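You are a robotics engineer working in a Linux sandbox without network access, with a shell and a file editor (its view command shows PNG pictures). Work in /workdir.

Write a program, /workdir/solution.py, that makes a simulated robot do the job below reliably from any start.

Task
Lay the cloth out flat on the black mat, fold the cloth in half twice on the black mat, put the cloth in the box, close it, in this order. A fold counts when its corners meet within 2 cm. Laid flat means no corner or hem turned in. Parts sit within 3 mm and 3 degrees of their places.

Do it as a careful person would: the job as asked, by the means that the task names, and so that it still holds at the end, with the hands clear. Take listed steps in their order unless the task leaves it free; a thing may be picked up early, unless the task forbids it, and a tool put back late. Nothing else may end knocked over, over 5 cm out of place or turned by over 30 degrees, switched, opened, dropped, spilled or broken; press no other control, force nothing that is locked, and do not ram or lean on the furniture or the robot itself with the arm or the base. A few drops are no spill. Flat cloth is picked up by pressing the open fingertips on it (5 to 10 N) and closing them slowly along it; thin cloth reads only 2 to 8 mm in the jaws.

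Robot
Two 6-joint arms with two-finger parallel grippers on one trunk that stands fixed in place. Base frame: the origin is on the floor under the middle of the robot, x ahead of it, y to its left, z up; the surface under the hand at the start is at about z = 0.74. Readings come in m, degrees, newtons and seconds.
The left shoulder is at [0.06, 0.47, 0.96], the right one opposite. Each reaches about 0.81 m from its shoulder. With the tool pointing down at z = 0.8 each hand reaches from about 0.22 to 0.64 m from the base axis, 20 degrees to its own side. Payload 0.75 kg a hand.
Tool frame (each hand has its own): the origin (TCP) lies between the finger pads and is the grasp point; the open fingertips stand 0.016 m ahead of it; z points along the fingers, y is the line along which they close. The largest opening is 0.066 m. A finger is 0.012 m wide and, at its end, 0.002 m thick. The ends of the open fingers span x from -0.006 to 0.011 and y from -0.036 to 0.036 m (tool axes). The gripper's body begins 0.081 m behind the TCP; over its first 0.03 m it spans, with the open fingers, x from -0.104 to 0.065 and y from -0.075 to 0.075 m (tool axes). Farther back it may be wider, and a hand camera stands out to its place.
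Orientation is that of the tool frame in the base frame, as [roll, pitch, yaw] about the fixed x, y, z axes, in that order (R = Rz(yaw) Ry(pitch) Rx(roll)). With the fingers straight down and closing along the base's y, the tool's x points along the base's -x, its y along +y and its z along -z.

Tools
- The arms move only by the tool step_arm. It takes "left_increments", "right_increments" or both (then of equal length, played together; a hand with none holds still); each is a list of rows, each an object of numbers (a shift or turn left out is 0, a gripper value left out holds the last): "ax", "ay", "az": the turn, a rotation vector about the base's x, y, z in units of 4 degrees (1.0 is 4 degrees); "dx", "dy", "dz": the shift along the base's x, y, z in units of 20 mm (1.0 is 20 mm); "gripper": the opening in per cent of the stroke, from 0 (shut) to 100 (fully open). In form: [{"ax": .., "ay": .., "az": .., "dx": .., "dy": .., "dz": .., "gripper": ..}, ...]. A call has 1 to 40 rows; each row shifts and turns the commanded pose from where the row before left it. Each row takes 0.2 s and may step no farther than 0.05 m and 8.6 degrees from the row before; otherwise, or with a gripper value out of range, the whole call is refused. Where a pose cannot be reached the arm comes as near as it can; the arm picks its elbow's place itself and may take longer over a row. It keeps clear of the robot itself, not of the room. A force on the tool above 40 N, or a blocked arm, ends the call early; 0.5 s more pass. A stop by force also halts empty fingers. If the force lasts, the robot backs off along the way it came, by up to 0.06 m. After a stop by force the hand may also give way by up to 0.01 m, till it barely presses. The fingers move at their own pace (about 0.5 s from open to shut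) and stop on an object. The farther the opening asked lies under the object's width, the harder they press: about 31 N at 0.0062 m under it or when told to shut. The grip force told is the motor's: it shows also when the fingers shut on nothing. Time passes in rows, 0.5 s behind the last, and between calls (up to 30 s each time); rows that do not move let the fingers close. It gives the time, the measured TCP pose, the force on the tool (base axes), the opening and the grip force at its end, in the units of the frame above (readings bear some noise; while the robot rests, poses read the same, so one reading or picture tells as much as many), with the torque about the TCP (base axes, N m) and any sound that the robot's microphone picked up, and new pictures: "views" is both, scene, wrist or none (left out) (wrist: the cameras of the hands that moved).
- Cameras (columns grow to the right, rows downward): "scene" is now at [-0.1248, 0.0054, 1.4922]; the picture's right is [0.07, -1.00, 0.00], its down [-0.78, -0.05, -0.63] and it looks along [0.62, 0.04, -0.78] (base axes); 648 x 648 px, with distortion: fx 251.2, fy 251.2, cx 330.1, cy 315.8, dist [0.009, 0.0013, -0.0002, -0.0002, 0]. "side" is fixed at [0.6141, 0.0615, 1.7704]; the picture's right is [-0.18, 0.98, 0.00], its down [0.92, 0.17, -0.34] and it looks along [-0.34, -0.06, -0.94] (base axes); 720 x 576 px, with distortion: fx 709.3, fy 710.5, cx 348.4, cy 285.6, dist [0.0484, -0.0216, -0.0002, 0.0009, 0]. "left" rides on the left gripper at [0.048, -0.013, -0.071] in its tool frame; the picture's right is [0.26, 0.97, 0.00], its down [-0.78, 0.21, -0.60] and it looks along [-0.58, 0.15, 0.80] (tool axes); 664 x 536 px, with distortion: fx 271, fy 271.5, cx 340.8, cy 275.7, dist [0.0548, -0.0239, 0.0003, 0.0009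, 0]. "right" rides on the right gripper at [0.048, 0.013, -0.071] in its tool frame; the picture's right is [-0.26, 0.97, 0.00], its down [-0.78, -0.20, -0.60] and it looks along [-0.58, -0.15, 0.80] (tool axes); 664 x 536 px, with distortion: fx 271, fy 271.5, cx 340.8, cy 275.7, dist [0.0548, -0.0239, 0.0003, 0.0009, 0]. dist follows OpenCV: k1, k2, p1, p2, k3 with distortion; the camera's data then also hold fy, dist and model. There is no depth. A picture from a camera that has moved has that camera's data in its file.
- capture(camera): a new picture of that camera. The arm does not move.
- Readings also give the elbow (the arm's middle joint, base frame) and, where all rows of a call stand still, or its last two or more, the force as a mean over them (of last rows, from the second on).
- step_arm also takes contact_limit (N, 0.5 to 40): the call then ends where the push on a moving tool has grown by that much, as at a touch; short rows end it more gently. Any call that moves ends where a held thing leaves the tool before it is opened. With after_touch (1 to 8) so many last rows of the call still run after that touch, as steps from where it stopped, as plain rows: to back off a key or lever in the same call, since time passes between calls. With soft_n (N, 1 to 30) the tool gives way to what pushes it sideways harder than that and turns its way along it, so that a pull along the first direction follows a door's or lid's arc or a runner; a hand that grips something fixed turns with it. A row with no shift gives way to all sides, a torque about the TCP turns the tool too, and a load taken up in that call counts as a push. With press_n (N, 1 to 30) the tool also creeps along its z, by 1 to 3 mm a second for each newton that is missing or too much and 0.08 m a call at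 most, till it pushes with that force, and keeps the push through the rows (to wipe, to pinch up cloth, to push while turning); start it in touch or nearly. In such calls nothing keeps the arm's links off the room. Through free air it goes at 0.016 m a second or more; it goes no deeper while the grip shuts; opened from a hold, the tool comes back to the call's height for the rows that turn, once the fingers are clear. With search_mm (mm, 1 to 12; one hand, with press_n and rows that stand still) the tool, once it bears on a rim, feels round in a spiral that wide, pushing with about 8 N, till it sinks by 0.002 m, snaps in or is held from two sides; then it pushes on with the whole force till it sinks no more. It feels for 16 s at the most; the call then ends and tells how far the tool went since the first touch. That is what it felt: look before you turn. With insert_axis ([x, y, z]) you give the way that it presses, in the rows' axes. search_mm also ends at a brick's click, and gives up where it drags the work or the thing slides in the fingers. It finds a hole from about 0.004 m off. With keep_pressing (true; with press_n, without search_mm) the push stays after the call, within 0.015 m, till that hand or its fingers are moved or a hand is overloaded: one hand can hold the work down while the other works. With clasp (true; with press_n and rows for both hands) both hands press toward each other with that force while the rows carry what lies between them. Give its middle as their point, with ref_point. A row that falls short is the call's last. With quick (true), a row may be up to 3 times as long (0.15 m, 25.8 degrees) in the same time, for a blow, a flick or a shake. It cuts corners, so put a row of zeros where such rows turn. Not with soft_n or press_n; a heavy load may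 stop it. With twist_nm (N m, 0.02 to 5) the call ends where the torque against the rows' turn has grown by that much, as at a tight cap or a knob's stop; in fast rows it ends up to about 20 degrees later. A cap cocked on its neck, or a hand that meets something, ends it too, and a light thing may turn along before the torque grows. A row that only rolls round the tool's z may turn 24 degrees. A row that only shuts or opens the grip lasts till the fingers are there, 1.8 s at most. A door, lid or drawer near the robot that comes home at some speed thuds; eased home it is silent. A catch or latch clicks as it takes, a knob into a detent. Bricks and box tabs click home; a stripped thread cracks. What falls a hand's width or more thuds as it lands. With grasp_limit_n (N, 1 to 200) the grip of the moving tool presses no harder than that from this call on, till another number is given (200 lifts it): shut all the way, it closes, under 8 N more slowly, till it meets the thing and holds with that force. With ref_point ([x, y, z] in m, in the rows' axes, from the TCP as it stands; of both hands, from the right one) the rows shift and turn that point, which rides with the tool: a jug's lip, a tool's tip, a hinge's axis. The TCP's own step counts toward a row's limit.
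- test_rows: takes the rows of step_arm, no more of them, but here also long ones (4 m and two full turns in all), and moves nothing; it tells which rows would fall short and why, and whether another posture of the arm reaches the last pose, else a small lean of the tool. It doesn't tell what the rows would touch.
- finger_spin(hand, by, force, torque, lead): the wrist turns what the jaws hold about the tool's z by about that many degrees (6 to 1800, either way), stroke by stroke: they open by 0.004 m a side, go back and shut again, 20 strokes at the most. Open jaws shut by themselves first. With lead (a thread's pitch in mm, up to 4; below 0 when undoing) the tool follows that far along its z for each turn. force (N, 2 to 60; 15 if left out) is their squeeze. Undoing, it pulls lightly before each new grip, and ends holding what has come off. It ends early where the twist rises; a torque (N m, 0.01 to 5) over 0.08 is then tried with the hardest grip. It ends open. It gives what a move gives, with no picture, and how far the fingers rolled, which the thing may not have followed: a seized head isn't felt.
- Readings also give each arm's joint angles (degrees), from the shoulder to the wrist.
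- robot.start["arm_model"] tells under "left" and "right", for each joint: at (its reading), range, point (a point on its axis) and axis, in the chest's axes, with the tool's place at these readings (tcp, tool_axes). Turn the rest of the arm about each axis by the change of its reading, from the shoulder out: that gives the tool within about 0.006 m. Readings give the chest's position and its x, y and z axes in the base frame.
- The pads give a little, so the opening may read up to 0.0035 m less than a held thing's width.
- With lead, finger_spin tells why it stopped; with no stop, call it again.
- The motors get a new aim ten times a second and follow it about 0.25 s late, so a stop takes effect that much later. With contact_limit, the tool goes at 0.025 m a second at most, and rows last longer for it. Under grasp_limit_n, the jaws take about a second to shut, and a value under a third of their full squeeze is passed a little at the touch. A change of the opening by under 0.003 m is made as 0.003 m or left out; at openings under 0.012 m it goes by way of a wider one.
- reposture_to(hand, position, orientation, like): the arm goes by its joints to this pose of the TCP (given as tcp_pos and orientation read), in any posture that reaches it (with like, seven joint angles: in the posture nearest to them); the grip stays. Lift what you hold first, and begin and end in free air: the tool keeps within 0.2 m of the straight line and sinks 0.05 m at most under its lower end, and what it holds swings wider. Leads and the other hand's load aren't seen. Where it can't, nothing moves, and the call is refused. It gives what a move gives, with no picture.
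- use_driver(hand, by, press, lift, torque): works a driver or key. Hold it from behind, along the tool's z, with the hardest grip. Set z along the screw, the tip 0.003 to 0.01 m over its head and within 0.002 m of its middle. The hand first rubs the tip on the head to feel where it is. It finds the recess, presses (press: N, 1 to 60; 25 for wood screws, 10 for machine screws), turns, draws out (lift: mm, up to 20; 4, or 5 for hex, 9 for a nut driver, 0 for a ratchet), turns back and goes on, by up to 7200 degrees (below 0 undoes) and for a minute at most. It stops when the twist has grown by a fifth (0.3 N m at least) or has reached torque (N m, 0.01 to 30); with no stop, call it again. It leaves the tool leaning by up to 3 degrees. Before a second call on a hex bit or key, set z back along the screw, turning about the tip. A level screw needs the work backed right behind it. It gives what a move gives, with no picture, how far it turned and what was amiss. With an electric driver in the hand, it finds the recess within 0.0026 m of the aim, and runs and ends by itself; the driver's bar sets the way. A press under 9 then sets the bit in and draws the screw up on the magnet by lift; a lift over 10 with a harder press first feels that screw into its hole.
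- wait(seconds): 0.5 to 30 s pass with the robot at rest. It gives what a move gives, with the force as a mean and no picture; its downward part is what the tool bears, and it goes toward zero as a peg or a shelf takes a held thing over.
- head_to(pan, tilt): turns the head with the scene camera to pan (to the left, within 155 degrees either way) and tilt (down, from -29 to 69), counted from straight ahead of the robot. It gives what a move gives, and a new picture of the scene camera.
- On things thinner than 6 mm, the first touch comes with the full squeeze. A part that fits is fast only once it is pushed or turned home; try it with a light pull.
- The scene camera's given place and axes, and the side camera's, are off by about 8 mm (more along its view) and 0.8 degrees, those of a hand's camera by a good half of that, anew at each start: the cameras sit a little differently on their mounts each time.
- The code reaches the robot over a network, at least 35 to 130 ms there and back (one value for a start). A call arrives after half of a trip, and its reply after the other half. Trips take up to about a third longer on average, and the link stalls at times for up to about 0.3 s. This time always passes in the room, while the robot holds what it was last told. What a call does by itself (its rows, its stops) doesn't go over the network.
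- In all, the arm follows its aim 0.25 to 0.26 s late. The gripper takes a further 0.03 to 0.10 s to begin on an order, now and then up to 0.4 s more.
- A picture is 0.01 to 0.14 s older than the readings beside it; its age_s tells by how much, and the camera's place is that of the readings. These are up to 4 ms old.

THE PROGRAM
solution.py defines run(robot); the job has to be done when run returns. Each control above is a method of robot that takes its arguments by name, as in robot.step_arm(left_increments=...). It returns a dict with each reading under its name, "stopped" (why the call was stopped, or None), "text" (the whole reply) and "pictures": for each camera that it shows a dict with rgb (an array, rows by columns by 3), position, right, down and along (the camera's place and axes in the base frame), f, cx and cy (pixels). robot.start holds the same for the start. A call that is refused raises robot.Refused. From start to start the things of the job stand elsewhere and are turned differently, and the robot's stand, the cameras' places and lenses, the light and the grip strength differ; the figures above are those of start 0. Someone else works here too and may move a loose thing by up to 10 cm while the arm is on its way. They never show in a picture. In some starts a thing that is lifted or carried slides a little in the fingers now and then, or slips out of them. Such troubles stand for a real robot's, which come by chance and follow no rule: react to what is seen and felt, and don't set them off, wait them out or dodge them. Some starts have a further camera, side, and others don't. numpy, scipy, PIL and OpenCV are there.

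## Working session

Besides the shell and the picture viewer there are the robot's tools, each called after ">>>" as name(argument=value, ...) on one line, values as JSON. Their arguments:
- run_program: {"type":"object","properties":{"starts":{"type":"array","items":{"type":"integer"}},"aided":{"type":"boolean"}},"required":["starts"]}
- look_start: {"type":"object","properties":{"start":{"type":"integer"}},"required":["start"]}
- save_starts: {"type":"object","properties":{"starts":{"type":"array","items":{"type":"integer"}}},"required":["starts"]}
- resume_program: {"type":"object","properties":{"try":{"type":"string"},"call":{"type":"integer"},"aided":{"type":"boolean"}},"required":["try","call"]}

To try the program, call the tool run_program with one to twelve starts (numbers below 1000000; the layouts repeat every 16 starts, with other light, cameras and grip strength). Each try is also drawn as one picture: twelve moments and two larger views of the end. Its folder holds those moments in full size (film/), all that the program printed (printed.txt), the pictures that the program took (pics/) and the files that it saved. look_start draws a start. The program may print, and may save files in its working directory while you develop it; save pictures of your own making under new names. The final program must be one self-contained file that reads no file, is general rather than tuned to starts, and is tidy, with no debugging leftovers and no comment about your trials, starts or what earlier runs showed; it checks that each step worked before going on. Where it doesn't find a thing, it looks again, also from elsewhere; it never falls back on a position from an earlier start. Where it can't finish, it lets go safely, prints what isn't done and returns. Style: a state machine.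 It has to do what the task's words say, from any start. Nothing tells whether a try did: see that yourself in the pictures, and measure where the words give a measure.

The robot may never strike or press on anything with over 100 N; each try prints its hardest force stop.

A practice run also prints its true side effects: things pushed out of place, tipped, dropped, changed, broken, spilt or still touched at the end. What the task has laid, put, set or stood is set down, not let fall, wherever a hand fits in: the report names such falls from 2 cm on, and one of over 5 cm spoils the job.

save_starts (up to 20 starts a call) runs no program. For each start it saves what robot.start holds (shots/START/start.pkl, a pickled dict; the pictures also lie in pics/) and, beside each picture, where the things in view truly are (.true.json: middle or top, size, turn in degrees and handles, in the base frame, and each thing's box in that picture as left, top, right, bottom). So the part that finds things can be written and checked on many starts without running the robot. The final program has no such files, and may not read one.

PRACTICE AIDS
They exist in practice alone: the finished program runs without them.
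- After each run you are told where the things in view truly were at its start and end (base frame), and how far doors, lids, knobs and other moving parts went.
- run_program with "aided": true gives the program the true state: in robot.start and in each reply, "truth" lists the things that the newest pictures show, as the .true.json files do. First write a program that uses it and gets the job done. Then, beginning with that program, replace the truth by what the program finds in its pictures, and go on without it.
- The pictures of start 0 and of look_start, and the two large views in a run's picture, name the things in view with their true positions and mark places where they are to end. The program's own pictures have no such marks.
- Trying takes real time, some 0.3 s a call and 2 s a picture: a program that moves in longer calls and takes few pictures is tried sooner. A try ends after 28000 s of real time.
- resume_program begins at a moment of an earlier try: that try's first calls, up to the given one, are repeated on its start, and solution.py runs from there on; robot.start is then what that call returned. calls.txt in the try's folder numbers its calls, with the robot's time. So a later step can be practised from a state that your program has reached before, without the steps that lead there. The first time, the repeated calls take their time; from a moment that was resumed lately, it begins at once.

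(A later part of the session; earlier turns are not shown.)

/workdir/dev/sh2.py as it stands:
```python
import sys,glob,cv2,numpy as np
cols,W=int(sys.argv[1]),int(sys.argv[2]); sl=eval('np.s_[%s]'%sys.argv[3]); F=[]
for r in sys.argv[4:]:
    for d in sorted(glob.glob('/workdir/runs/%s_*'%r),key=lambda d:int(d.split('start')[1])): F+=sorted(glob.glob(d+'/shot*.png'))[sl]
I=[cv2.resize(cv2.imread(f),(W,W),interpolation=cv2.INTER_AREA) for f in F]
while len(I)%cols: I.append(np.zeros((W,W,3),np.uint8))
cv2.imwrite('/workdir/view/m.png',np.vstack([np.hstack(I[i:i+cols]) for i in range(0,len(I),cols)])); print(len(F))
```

```bash
cd /workdir; for n in 1 4 9 24 0 3 5 12 6 7 10 13; do echo "== $n"; grep -vE '^(SAVED|CLEARED|SURVEY)' runs/056_start$n/log.txt | dev/lg | sed -E 's/\[\[.*//; s/stopped in row//; s/: the held thing left.*/ slip/' | grep -vE 'slip$' | tr '\n' '|' | sed 's/|TRUTH look/\n /g; s/[()'"'"']//g'; echo; done | cut -c1-330; python3 dev/sh2.py 7 274 :7 056
```

```text
== 1
STYLE 0|FIND lid right [ 0.3574 -0.2726 85.4304] 136| GRASP right 0.0174 [ 0.3205 -0.4839 -0.4056]|FIND box left [ 0.4637 0.3365 36.1076] 119| GRASP left 0.0025 [-0.7411 0.8983 0.1866]
  1 A t=107 open 0.2 top 0.808 sides [165, 106, 85, 195] max 195 |CHOSEN [left, c3/5mm, 2.1, right, c2/1mm, 2.0] [168, 12, 29, 101, 0, 2]| PINCH {left: 0.0022, 12, right: 0.0028, 0}|SPAN 0.194 [0.0025, 0.0028]
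  2 A t=157 open 0.6 top 0.775 sides [245, 200, 254, 212] max 364 |CHOSEN [left, c0/5mm, 0.4, right, c1/52mm, 3.4] [36, 6, 6, 132, 6, 7]| PINCH {left: 0.0, 6, right: 0.0031, 6}
  3 A t=189 open 0.59 top 0.773 sides [253, 176, 266, 205] max 354 |CHOSEN [left, c0/2mm, 1.0, right, c1/53mm, 2.4] [39, 0, 0, 309, 0, 11]| PINCH {left: 0.0019, 0, right: 0.0015, 0}|SPAN 0.21 [0.0019, 0.0015]
  4 A t=238 open 0.61 top 0.778 sides [292, 180, 252, 146] max 332 |CHOSEN [left, c0/1mm, 1.0, right, c3/6mm, 2.2] [43, 0, 1, 130, 42, 42]| PINCH {left: 0.0019, 0, right: 0.0022, 42}|SPAN 0.282 [0.0022, 0.0019]
  5 A t=290 open 0.87 top 0.768 sides [295, 277, 282, 298] max 426 |CHOSEN [left, c1/19mm, 5.5, right, c2/1mm, 1.3] [58, 0, 2, 136, 0, 1]| PINCH {left: 0.0, 0, right: 0.0028, 0}
  6 A t=317 open 0.88 top 0.764 sides [305, 282, 282, 301] max 424 |CHOSEN [left, c1/18mm, 3.1, right, c2/11mm, 0.8] [51, 0, 1, 128, 0, 1]| PINCH {left: 0.0022, 0, right: 0.0031, 0}|SPAN 0.266 [0.0022, 0.0031]
  7 A t=358 open 0.82 top 0.766 sides [319, 261, 275, 299] max 425 |
== 4
STYLE 0|FIND lid right [ 0.457 -0.3287 24.5977] 122| GRASP right 0.0173 [ 0.2533 -0.7099 -0.8699]
  1 A t=88 open 0.18 top 0.811 sides [137, 99, 98, 213] max 213 |CHOSEN [left, c0/5mm, 2.3, right, c2/5mm, 3.9] [45, 18, 18, 92, 0, 3]| PINCH {left: 0.0026, 18, right: 0.0015, 0}|SPAN 0.402 [0.0026, 0.0017]
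  2 A t=141 open 0.56 top 0.797 sides [286, 195, 299, 314] max 376 |CHOSEN [left, c0/9mm, 1.7, right, c3/2mm, 2.3] [55, 0, 1, 103, 24, 35]| PINCH {left: 0.0022, 0, right: 0.002, 24}|SPAN 0.314 [0.002, 0.002]
  3 A t=195 open 0.72 top 0.767 sides [292, 115, 286, 300] max 380 |CHOSEN [left, c1/2mm, 2.2, right, c2/3mm, 1.0] [12, 0, 2, 120, 0, 2]| PINCH {left: 0.0027, 0, right: 0.0032, 0}|SPAN 0.276 [0.0031, 0.0031]
  4 A t=243 open 0.9 top 0.768 sides [297, 306, 290, 284] max 425 |CHOSEN [left, c0/4mm, 0.5, right, c3/18mm, 3.3] [113, 30, 52, 50, 0, 5]| PINCH {left: 0.0026, 30, right: 0.0026, 0}|SPAN 0.278 [0.0027, 0.0026]
  5 A t=297 open 0.85 top 0.769 sides [288, 291, 272, 295] max 406 |CHOSEN [left, c1/1mm, 1.4, right, c2/4mm, 4.0] [33, 0, 0, 117, 0, 2]| PINCH {left: 0.0015, 0, right: 0.0022, 0}|SPAN 0.276 [0.0014, 0.0022]
  6 A t=348 open 0.94 top 0.764 sides [305, 306, 283, 290] max 428 |CHOSEN [left, c0/5mm, 0.8, right, c3/13mm, 4.9] [101, 24, 45, 60, 0, 4]| PINCH {left: 0.0022, 24, right: 0.0024, 0}|SPAN 0.268 [0.0024, 0.0024]
  7 A t=396 open 0.89 top 0.766 sides [280, 286, 286, 279] max 412 |
== 9
STYLE 0|FIND lid right [ 0.5445 -0.3078 17.8811] 119| GRASP right 0.0174 [0.6207 0.2825 2.2369]|FIND box left [ 0.5325 0.2266 69.0874] 105| GRASP left 0.0026 [-0.8028 0.0424 -1.25 ]
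  1 A t=113 open 0.2 top 0.804 sides [121, 103, 88, 159] max 183 |CHOSEN [left, c0/43mm, 4.0, right, c2/3mm, 3.9] [154, 18, 26, 142, 18, 19]| PINCH {left: 0.0065, 18, right: 0.0018, 18}|TROUBLE the arms would meet
  2 A t=154 open 0.23 top 0.792 sides [126, 108, 78, 147] max 181 |CHOSEN [left, c0/24mm, 3.8, right, c2/4mm, 4.1] [36, 24, 24, 120, 6, 6]| PINCH {left: 0.0018, 24, right: 0.0018, 6}|TROUBLE the arms would meet
  3 A t=187 open 0.23 top 0.792 sides [112, 99, 83, 148] max 181 |CHOSEN [left, c0/19mm, 2.5, right, c2/7mm, 4.4] [27, 18, 19, 116, 12, 13]| PINCH {left: 0.0018, 18, right: 0.0021, 12}|TROUBLE the arms would meet
  4 A t=219 open 0.33 top 0.79 sides [153, 107, 111, 145] max 212 |CHOSEN [left, c0/51mm, 3.2, right, c2/56mm, 1.0] [9, 0, 2, 88, 24, 44]| PINCH {left: 0.0026, 0, right: 0.0031, 24}|SPAN 0.296 [0.0029, 0.0031]
  5 A t=270 open 0.54 top 0.782 sides [235, 118, 263, 300] max 300 |CHOSEN [left, c3/6mm, 5.2, right, c2/3mm, 0.6] [95, 24, 27, 172, 0, 2]| PINCH {left: 0.0, 24, right: 0.0003, 0}
  6 A t=306 open 0.54 top 0.782 sides [241, 123, 265, 304] max 304 |CHOSEN [left, c3/10mm, 3.6, right, c2/3mm, 0.4] [92, 24, 27, 177, 0, 3]| PINCH {left: 0.0018, 24, right: 0.0, 0}
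  7 A t=339 open 0.56 top 0.783 sides [262, 122, 255, 308] max 308 |
== 24
STYLE 0|FIND lid right [ 0.4827 -0.3121 30.5581] 130| GRASP right 0.0174 [ 0.6072 1.2887 -0.0912]
  1 A t=88 open 0.2 top 0.819 sides [111, 113, 64, 139] max 175 |CHOSEN [left, c0/50mm, 4.2, right, c2/2mm, 3.4] [143, 24, 40, 152, 24, 43]| PINCH {left: 0.0078, 24, right: 0.0022, 24}|TROUBLE the arms would meet
  2 A t=122 open 0.22 top 0.804 sides [137, 103, 78, 138] max 181 |CHOSEN [left, c0/26mm, 5.1, right, c2/70mm, 5.3] [-85, 24, 32, 96, 36, 56]| PINCH {left: 0.0069, 24, right: 0.0032, 36}|SPAN 0.202 [0.007, 0.0032]
  3 A t=185 open 0.31 top 0.791 sides [226, 92, 195, 177] max 226 |CHOSEN [left, c1/3mm, 0.6, right, c3/5mm, 6.6] [-84, 6, 23, 80, 24, 28]| PINCH {left: 0.0024, 6, right: 0.0024, 24}|SPAN 0.409 [0.0024, 0.0024]
  4 A t=258 open 0.47 top 0.765 sides [269, 301, 286, 297] max 413 |CHOSEN [left, c1/11mm, 2.6, right, c2/1mm, 3.0] [140, 12, 17, 87, 0, 4]| STOP t=262 row 9 row 9: the arm is stretched; short by 0.023 m and 5.0 degrees|TROUBLE an arm fell short of its way
  5 A t=274 open 0.47 top 0.765 sides [269, 301, 286, 297] max 413 |CHOSEN [left, c2/1mm, 2.6, right, c3/9mm, 2.6] [-92, 0, 8, 199, 0, 6]| PINCH {left: 0.0016, 0, right: 0.0014, 0}|SPAN 0.298 [0.0016, 0.0015]
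  6 A t=325 open 0.85 top 0.781 sides [279, 303, 280, 282] max 424 |CHOSEN [left, c1/3mm, 2.2, right, c2/1mm, 3.4] [104, 12, 33, 186, 12, 16]| PINCH {left: 0.0023, 12, right: 0.003, 12}|SPAN 0.249 [0.0023, 0.0033]
  7 A t=375 open 0.85 top 0.771 sides [298, 305, 254, 263] max 396 |
== 0
STYLE 1|FIND lid right [ 0.3808 -0.2538 4.6681] 120| GRASP right 0.0175 [-0.3236 -0.763 -1.1347]|FIND box left [ 0.412 0.2947 -4.0272] 113| GRASP left 0.0027 [2.2944 0.783 1.9218]
  1 B t=109 open 0.21 top 0.809 sides [125, 118, 92, 186] max 196 |CHOSEN [left, c0/5mm, 2.5, right, c2/5mm, 2.0] [-122, 0, 11, 110, 0, 1]| PINCH {left: 0.0021, 0, right: 0.0029, 0}|SPAN 0.386 [0.0022, 0.0029]
  2 B t=173 open 0.5 top 0.77 sides [267, 312, 309, 297] max 417 |CHOSEN [left, c0/3mm, 3.9, right, c1/5mm, 1.8] [50, 0, 1, 269, 6, 15]| PINCH {left: 0.002, 0, right: 0.0, 6}
  3 B t=205 open 0.5 top 0.771 sides [264, 310, 303, 294] max 422 |CHOSEN [left, c1/4mm, 0.5, right, c2/0mm, 4.4] [88, 30, 33, 151, 0, 1]| PINCH {left: 0.0023, 30, right: 0.0016, 0}|SPAN 0.276 [0.0023, 0.0016]
  4 B t=255 open 0.9 top 0.765 sides [314, 302, 294, 297] max 437 |CHOSEN [left, c0/2mm, 0.7, right, c3/0mm, 2.7] [36, 0, 0, 148, 0, 0]| PINCH {left: 0.002, 0, right: 0.0, 0}
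  5 B t=281 open 0.9 top 0.761 sides [307, 302, 299, 305] max 437 |CHOSEN [left, c0/4mm, 1.5, right, c3/1mm, 1.3] [36, 0, 0, 139, 0, 1]| PINCH {left: 0.0023, 0, right: 0.0018, 0}|SPAN 0.276 [0.0023, 0.0016]
  6 B t=331 open 0.89 top 0.764 sides [286, 311, 295, 254] max 434 |CHOSEN [left, c1/5mm, 1.1, right, c2/29mm, 5.8] [124, 18, 32, 214, 0, 6]| PINCH {left: 0.0, 18, right: 0.0032, 0}
  7 B t=366 open 0.85 top 0.763 sides [301, 311, 281, 256] max 421 |
== 3
STYLE 1|FIND lid right [ 0.4858 -0.3565 83.5485] 130| GRASP right 0.008 [-0.2034 -0.972 -1.0348]|WATCH lid [ 0.4858 -0.3565 83.5485] [ 0.534 -0.414 85. ]|FIND lid right [ 0.5353 -0.415 82.724 ] 144| GRASP right 0.0175 [-0.0389 -1.1562 -1.4502]|FIND box left [0.4192 0.3128 2.2777] 111| GRASP left 0.0028 [-0.1359 0.1406 -0.8499]
  1 B t=129 open 0.22 top 0.808 sides [179, 108, 101, 215] max 215 |CHOSEN [left, c0/8mm, 3.8, right, c3/4mm, 2.6] [79, 30, 33, 147, 42, 43]| PINCH {left: 0.0088, 30, right: 0.0024, 42}|TROUBLE the arms would meet
  2 B t=172 open 0.23 top 0.796 sides [184, 114, 102, 220] max 220 |CHOSEN [left, c0/6mm, 0.9, right, c3/4mm, 1.9] [37, 30, 30, 139, 42, 43]| PINCH {left: 0.0024, 30, right: 0.0028, 42}|TROUBLE the arms would meet
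  3 B t=202 open 0.22 top 0.802 sides [184, 114, 101, 224] max 224 |CHOSEN [left, c0/4mm, 3.9, right, c2/5mm, 3.7] [198, 6, 17, 125, 0, 0]| PINCH {left: 0.0024, 6, right: 0.0028, 0}|SPAN 0.409 [0.0024, 0.0028]
  4 B t=258 open 0.49 top 0.769 sides [294, 305, 310, 262] max 408 |CHOSEN [left, c1/2mm, 2.2, right, c2/6mm, 3.3] [87, 30, 33, 161, 0, 1]| PINCH {left: 0.0, 30, right: 0.0021, 0}
  5 B t=287 open 0.48 top 0.772 sides [293, 303, 306, 254] max 409 |CHOSEN [left, c0/3mm, 3.4, right, c1/3mm, 1.0] [14, 0, 1, 270, 12, 21]| PINCH {left: 0.0021, 0, right: 0.0, 12}
  6 B t=321 open 0.49 top 0.772 sides [291, 301, 308, 256] max 409 |CHOSEN [left, c0/4mm, 5.1, right, c1/2mm, 0.8] [1, 0, 2, 91, 18, 21]| PINCH {left: 0.0018, 0, right: 0.0, 18}
  7 B t=355 open 0.51 top 0.76 sides [285, 294, 311, 260] max 409 |
== 5
STYLE 1|FIND lid right [ 0.5985 -0.2231 -0.9003] 118| GRASP right 0.0175 [ 0.4312 -0.6904 -0.1862]|FIND box left [ 0.5151 0.259 47.1747] 90|FIND box left [ 0.5154 0.2588 47.2101] 93|FIND box left [ 0.5152 0.2593 47.1222] 95|FIND box left [ 0.5147 0.259 47.1449] 96|
== 12
STYLE 1|FIND lid right [ 0.5363 -0.3241 51.9147] 126| GRASP right 0.0084 [1.7959 0.3768 0.012 ]|WATCH lid [ 0.5363 -0.3241 141.9147] [ 0.438 -0.306 50. ]|FIND lid right [ 0.4388 -0.3101 49.8469] 122| GRASP right 0.0174 [-0.3106 -1.0687 0.1514]|FIND box left [ 0.4609 0.265 29.2946] 106| GRASP left 0.0028 [-0.0093 0.6193 -1.1965]
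  1 B t=128 open 0.19 top 0.803 sides [119, 113, 75, 204] max 204 |CHOSEN [left, c0/6mm, 1.4, right, c2/22mm, 4.1] [63, 24, 25, 108, 18, 19]| PINCH {left: 0.002, 24, right: 0.002, 18}|SPAN 0.392 [0.0017, 0.002]
  2 B t=179 open 0.53 top 0.772 sides [270, 309, 308, 277] max 412 |CHOSEN [left, c0/6mm, 2.3, right, c1/2mm, 2.0] [30, 0, 0, 91, 6, 9]| PINCH {left: 0.0022, 0, right: 0.0, 6}
  3 B t=212 open 0.52 top 0.771 sides [263, 309, 303, 277] max 409 |CHOSEN [left, c0/6mm, 3.1, right, c1/3mm, 1.0] [20, 0, 1, 268, 0, 9]| PINCH {left: 0.0025, 0, right: 0.0022, 0}|SPAN 0.279 [0.0025, 0.002]
  4 B t=261 open 0.92 top 0.761 sides [301, 307, 305, 287] max 432 |CHOSEN [left, c3/6mm, 2.2, right, c2/8mm, 2.2] [44, 0, 1, 133, 0, 1]| PINCH {left: 0.0, 0, right: 0.0028, 0}
  5 B t=289 open 0.9 top 0.765 sides [311, 313, 285, 289] max 431 |CHOSEN [left, c3/6mm, 0.8, right, c2/5mm, 3.4] [50, 0, 1, 176, 0, 2]| PINCH {left: 0.0006, 0, right: 0.0028, 0}
  6 B t=319 open 0.9 top 0.77 sides [313, 318, 291, 269] max 425 |CHOSEN [left, c3/6mm, 1.0, right, c2/8mm, 2.0] [53, 0, 2, 146, 0, 0]| PINCH {left: 0.002, 0, right: 0.0028, 0}|SPAN 0.237 [0.002, 0.0028]
  7 B t=364 open 0.87 top 0.761 sides [300, 316, 283, 271] max 419 |
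== 6
STYLE 2|FIND lid right [ 0.4752 -0.323 8.9959] 117| GRASP right 0.0174 [ 0.1969 -0.8851 -1.5555]|FIND box left [ 0.3937 0.2818 45.8296] 109| GRASP left 0.0 [-1.6753 -1.064 -1.33 ]|WATCH box [ 0.3937 0.2818 45.8296] [ 0.474 0.306 45. ]|FIND box left [ 0.4586 0.2976 46.3672] 116| GRASP left 0.0026 [-0.6875 1.3337 -0.9386]
  1 C t=128 open 0.19 top 0.805 sides [77, 117, 87, 201] max 201 |CHOSEN [left, c0/1mm, 1.4, right, c2/4mm, 3.9] [151, 0, 8, 51, 0, 5]| PINCH {left: 0.0029, 0, right: 0.004, 0}|SPAN 0.341 [0.0029, 0.004]
  2 C t=179 open 0.52 top 0.764 sides [201, 266, 280, 237] max 349 |CHOSEN [left, c1/2mm, 1.9, right, c2/11mm, 4.1] [0, 18, 21, 222, 0, 5]| PINCH {left: 0.002, 18, right: 0.0036, 0}|SPAN 0.262 [0.002, 0.0036]
  3 C t=227 open 0.65 top 0.767 sides [135, 282, 264, 245] max 378 |CHOSEN [left, c0/1mm, 2.1, right, c3/101mm, 5.7] [-36, 12, 16, 50, 6, 12]| PINCH {left: 0.0023, 12, right: 0.002, 6}|SPAN 0.176 [0.0023, 0.0019]
  4 C t=273 open 0.73 top 0.78 sides [150, 307, 254, 216] max 347 |CHOSEN [left, c1/2mm, 2.8, right, c2/13mm, 3.4] [48, 12, 12, 107, 0, 1]| PINCH {left: 0.0019, 12, right: 0.0018, 0}|SPAN 0.255 [0.0019, 0.0018]
  5 C t=321 open 0.93 top 0.766 sides [297, 296, 273, 296] max 414 |CHOSEN [left, c0/2mm, 3.7, right, c3/2mm, 3.7] [-39, 0, 5, 228, 0, 6]| PINCH {left: 0.0022, 0, right: 0.0023, 0}|SPAN 0.273 [0.0022, 0.0022]
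  6 C t=367 open 0.97 top 0.76 sides [278, 303, 302, 292] max 422 |CHOSEN [left, c1/4mm, 6.1, right, c2/14mm, 4.4] [49, 6, 6, 138, 6, 7]| PINCH {left: 0.0018, 6, right: 0.0018, 6}|SPAN 0.273 [0.0018, 0.0019]
  7 C t=414 open 0.97 top 0.765 sides [297, 297, 284, 294] max 431 |
== 7
STYLE 2|FIND lid right [ 0.4443 -0.4047 0.1949] 123| GRASP right 0.0173 [ 0.3102 1.4917 -0.8141]|FIND box left [ 0.4527 0.2298 66.9493] 103| GRASP left 0.0026 [ 0.4285 1.3733 -1.1524]
  1 C t=107 open 0.22 top 0.813 sides [105, 106, 71, 169] max 170 |CHOSEN [left, c3/3mm, 1.7, right, c0/13mm, 2.4] [119, 18, 23, 135, 36, 55]| PINCH {left: 0.0026, 18, right: 0.0034, 36}|TROUBLE the arms would meet
  2 C t=137 open 0.24 top 0.798 sides [106, 120, 56, 144] max 164 |CHOSEN [left, c3/132mm, 2.8, right, c0/23mm, 3.4] [3, 36, 39, 142, 18, 37]| PINCH {left: 0.0017, 36, right: 0.0031, 18}|TROUBLE the arms would meet
  3 C t=172 open 0.24 top 0.795 sides [132, 130, 46, 144] max 164 |CHOSEN [left, c0/45mm, 3.3, right, c3/132mm, 3.8] [82, 0, 3, 162, 42, 44]| PINCH {left: 0.0022, 0, right: 0.0026, 42}|TROUBLE the arms would meet
  4 C t=209 open 0.3 top 0.785 sides [206, 159, 65, 99] max 206 |CHOSEN [left, c0/32mm, 4.0, right, c1/30mm, 3.1] [81, 24, 27, 83, 6, 19]| PINCH {left: 0.0026, 24, right: 0.0024, 6}|TROUBLE the arms would meet
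  5 C t=246 open 0.34 top 0.778 sides [201, 187, 91, 98] max 201 |CHOSEN [left, c0/45mm, 1.8, right, c1/4mm, 4.3] [55, 18, 19, 65, 0, 5]| PINCH {left: 0.0041, 18, right: 0.0019, 0}|SPAN 0.237 [0.0036, 0.0019]
  6 C t=302 open 0.72 top 0.774 sides [253, 222, 257, 175] max 369 |CHOSEN [left, c3/68mm, 1.8, right, c2/0mm, 1.8] [29, 24, 25, 127, 0, 0]| PINCH {left: 0.0024, 24, right: 0.0041, 0}|SPAN 0.205 [0.0024, 0.0019]
  7 C t=353 open 0.76 top 0.762 sides [281, 207, 308, 182] max 377 |
== 10
STYLE 2|FIND lid right [ 0.5409 -0.2646 40.3539] 102| GRASP right 0.0174 [-0.6114 -0.718 -0.6973]|FIND box left [ 0.567 0.2574 -1.6339] 102| GRASP left 0.0026 [-0.1296 -0.4751 -0.5758]
  1 C t=117 open 0.19 top 0.807 sides [168, 98, 93, 148] max 185 |CHOSEN [left, c3/28mm, 2.4, right, c2/32mm, 1.9] [50, 18, 36, 125, 30, 39]| PINCH {left: 0.0035, 18, right: 0.0022, 30}|TROUBLE the arms would meet
  2 C t=149 open 0.2 top 0.805 sides [186, 94, 107, 173] max 195 |CHOSEN [left, c3/14mm, 3.9, right, c0/11mm, 2.8] [19, 30, 32, 151, 36, 54]| PINCH {left: 0.0024, 30, right: 0.0055, 36}|TROUBLE the arms would meet
  3 C t=182 open 0.24 top 0.788 sides [202, 87, 107, 180] max 202 |CHOSEN [left, c3/27mm, 3.4, right, c0/47mm, 1.4] [85, 30, 32, 310, 24, 35]| PINCH {left: 0.0044, 30, right: 0.0046, 24}| STOP t=207 row 3 row 3: joint 6 at its end 1 is at the shoulder; short by 0.019 m and 6.0 degrees|TROUBLE an arm fell short of its way
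  4 C t=222 open 0.36 top 0.788 sides [212, 120, 140, 192] max 248 |CHOSEN [left, c3/18mm, 1.8, right, c2/13mm, 1.2] [13, 36, 39, 88, 18, 30]| PINCH {left: 0.0024, 36, right: 0.0018, 18}|SPAN 0.237 [0.0024, 0.0018]
  5 C t=276 open 0.85 top 0.766 sides [287, 295, 312, 248] max 426 |CHOSEN [left, c0/2mm, 0.8, right, c1/5mm, 1.7] [-46, 0, 5, 226, 0, 5]| PINCH {left: 0.002, 0, right: 0.0018, 0}|SPAN 0.27 [0.002, 0.0018]
  6 C t=325 open 0.93 top 0.769 sides [293, 288, 300, 268] max 434 |CHOSEN [left, c3/20mm, 4.5, right, c2/6mm, 0.8] [19, 12, 14, 139, 0, 1]| PINCH {left: 0.0022, 12, right: 0.0018, 0}|SPAN 0.23 [0.0022, 0.0018]
  7 C t=368 open 0.91 top 0.758 sides [287, 297, 314, 274] max 430 |
== 13
STYLE 2|FIND lid right [ 0.6386 -0.2733 11.2803] 119|
70
```

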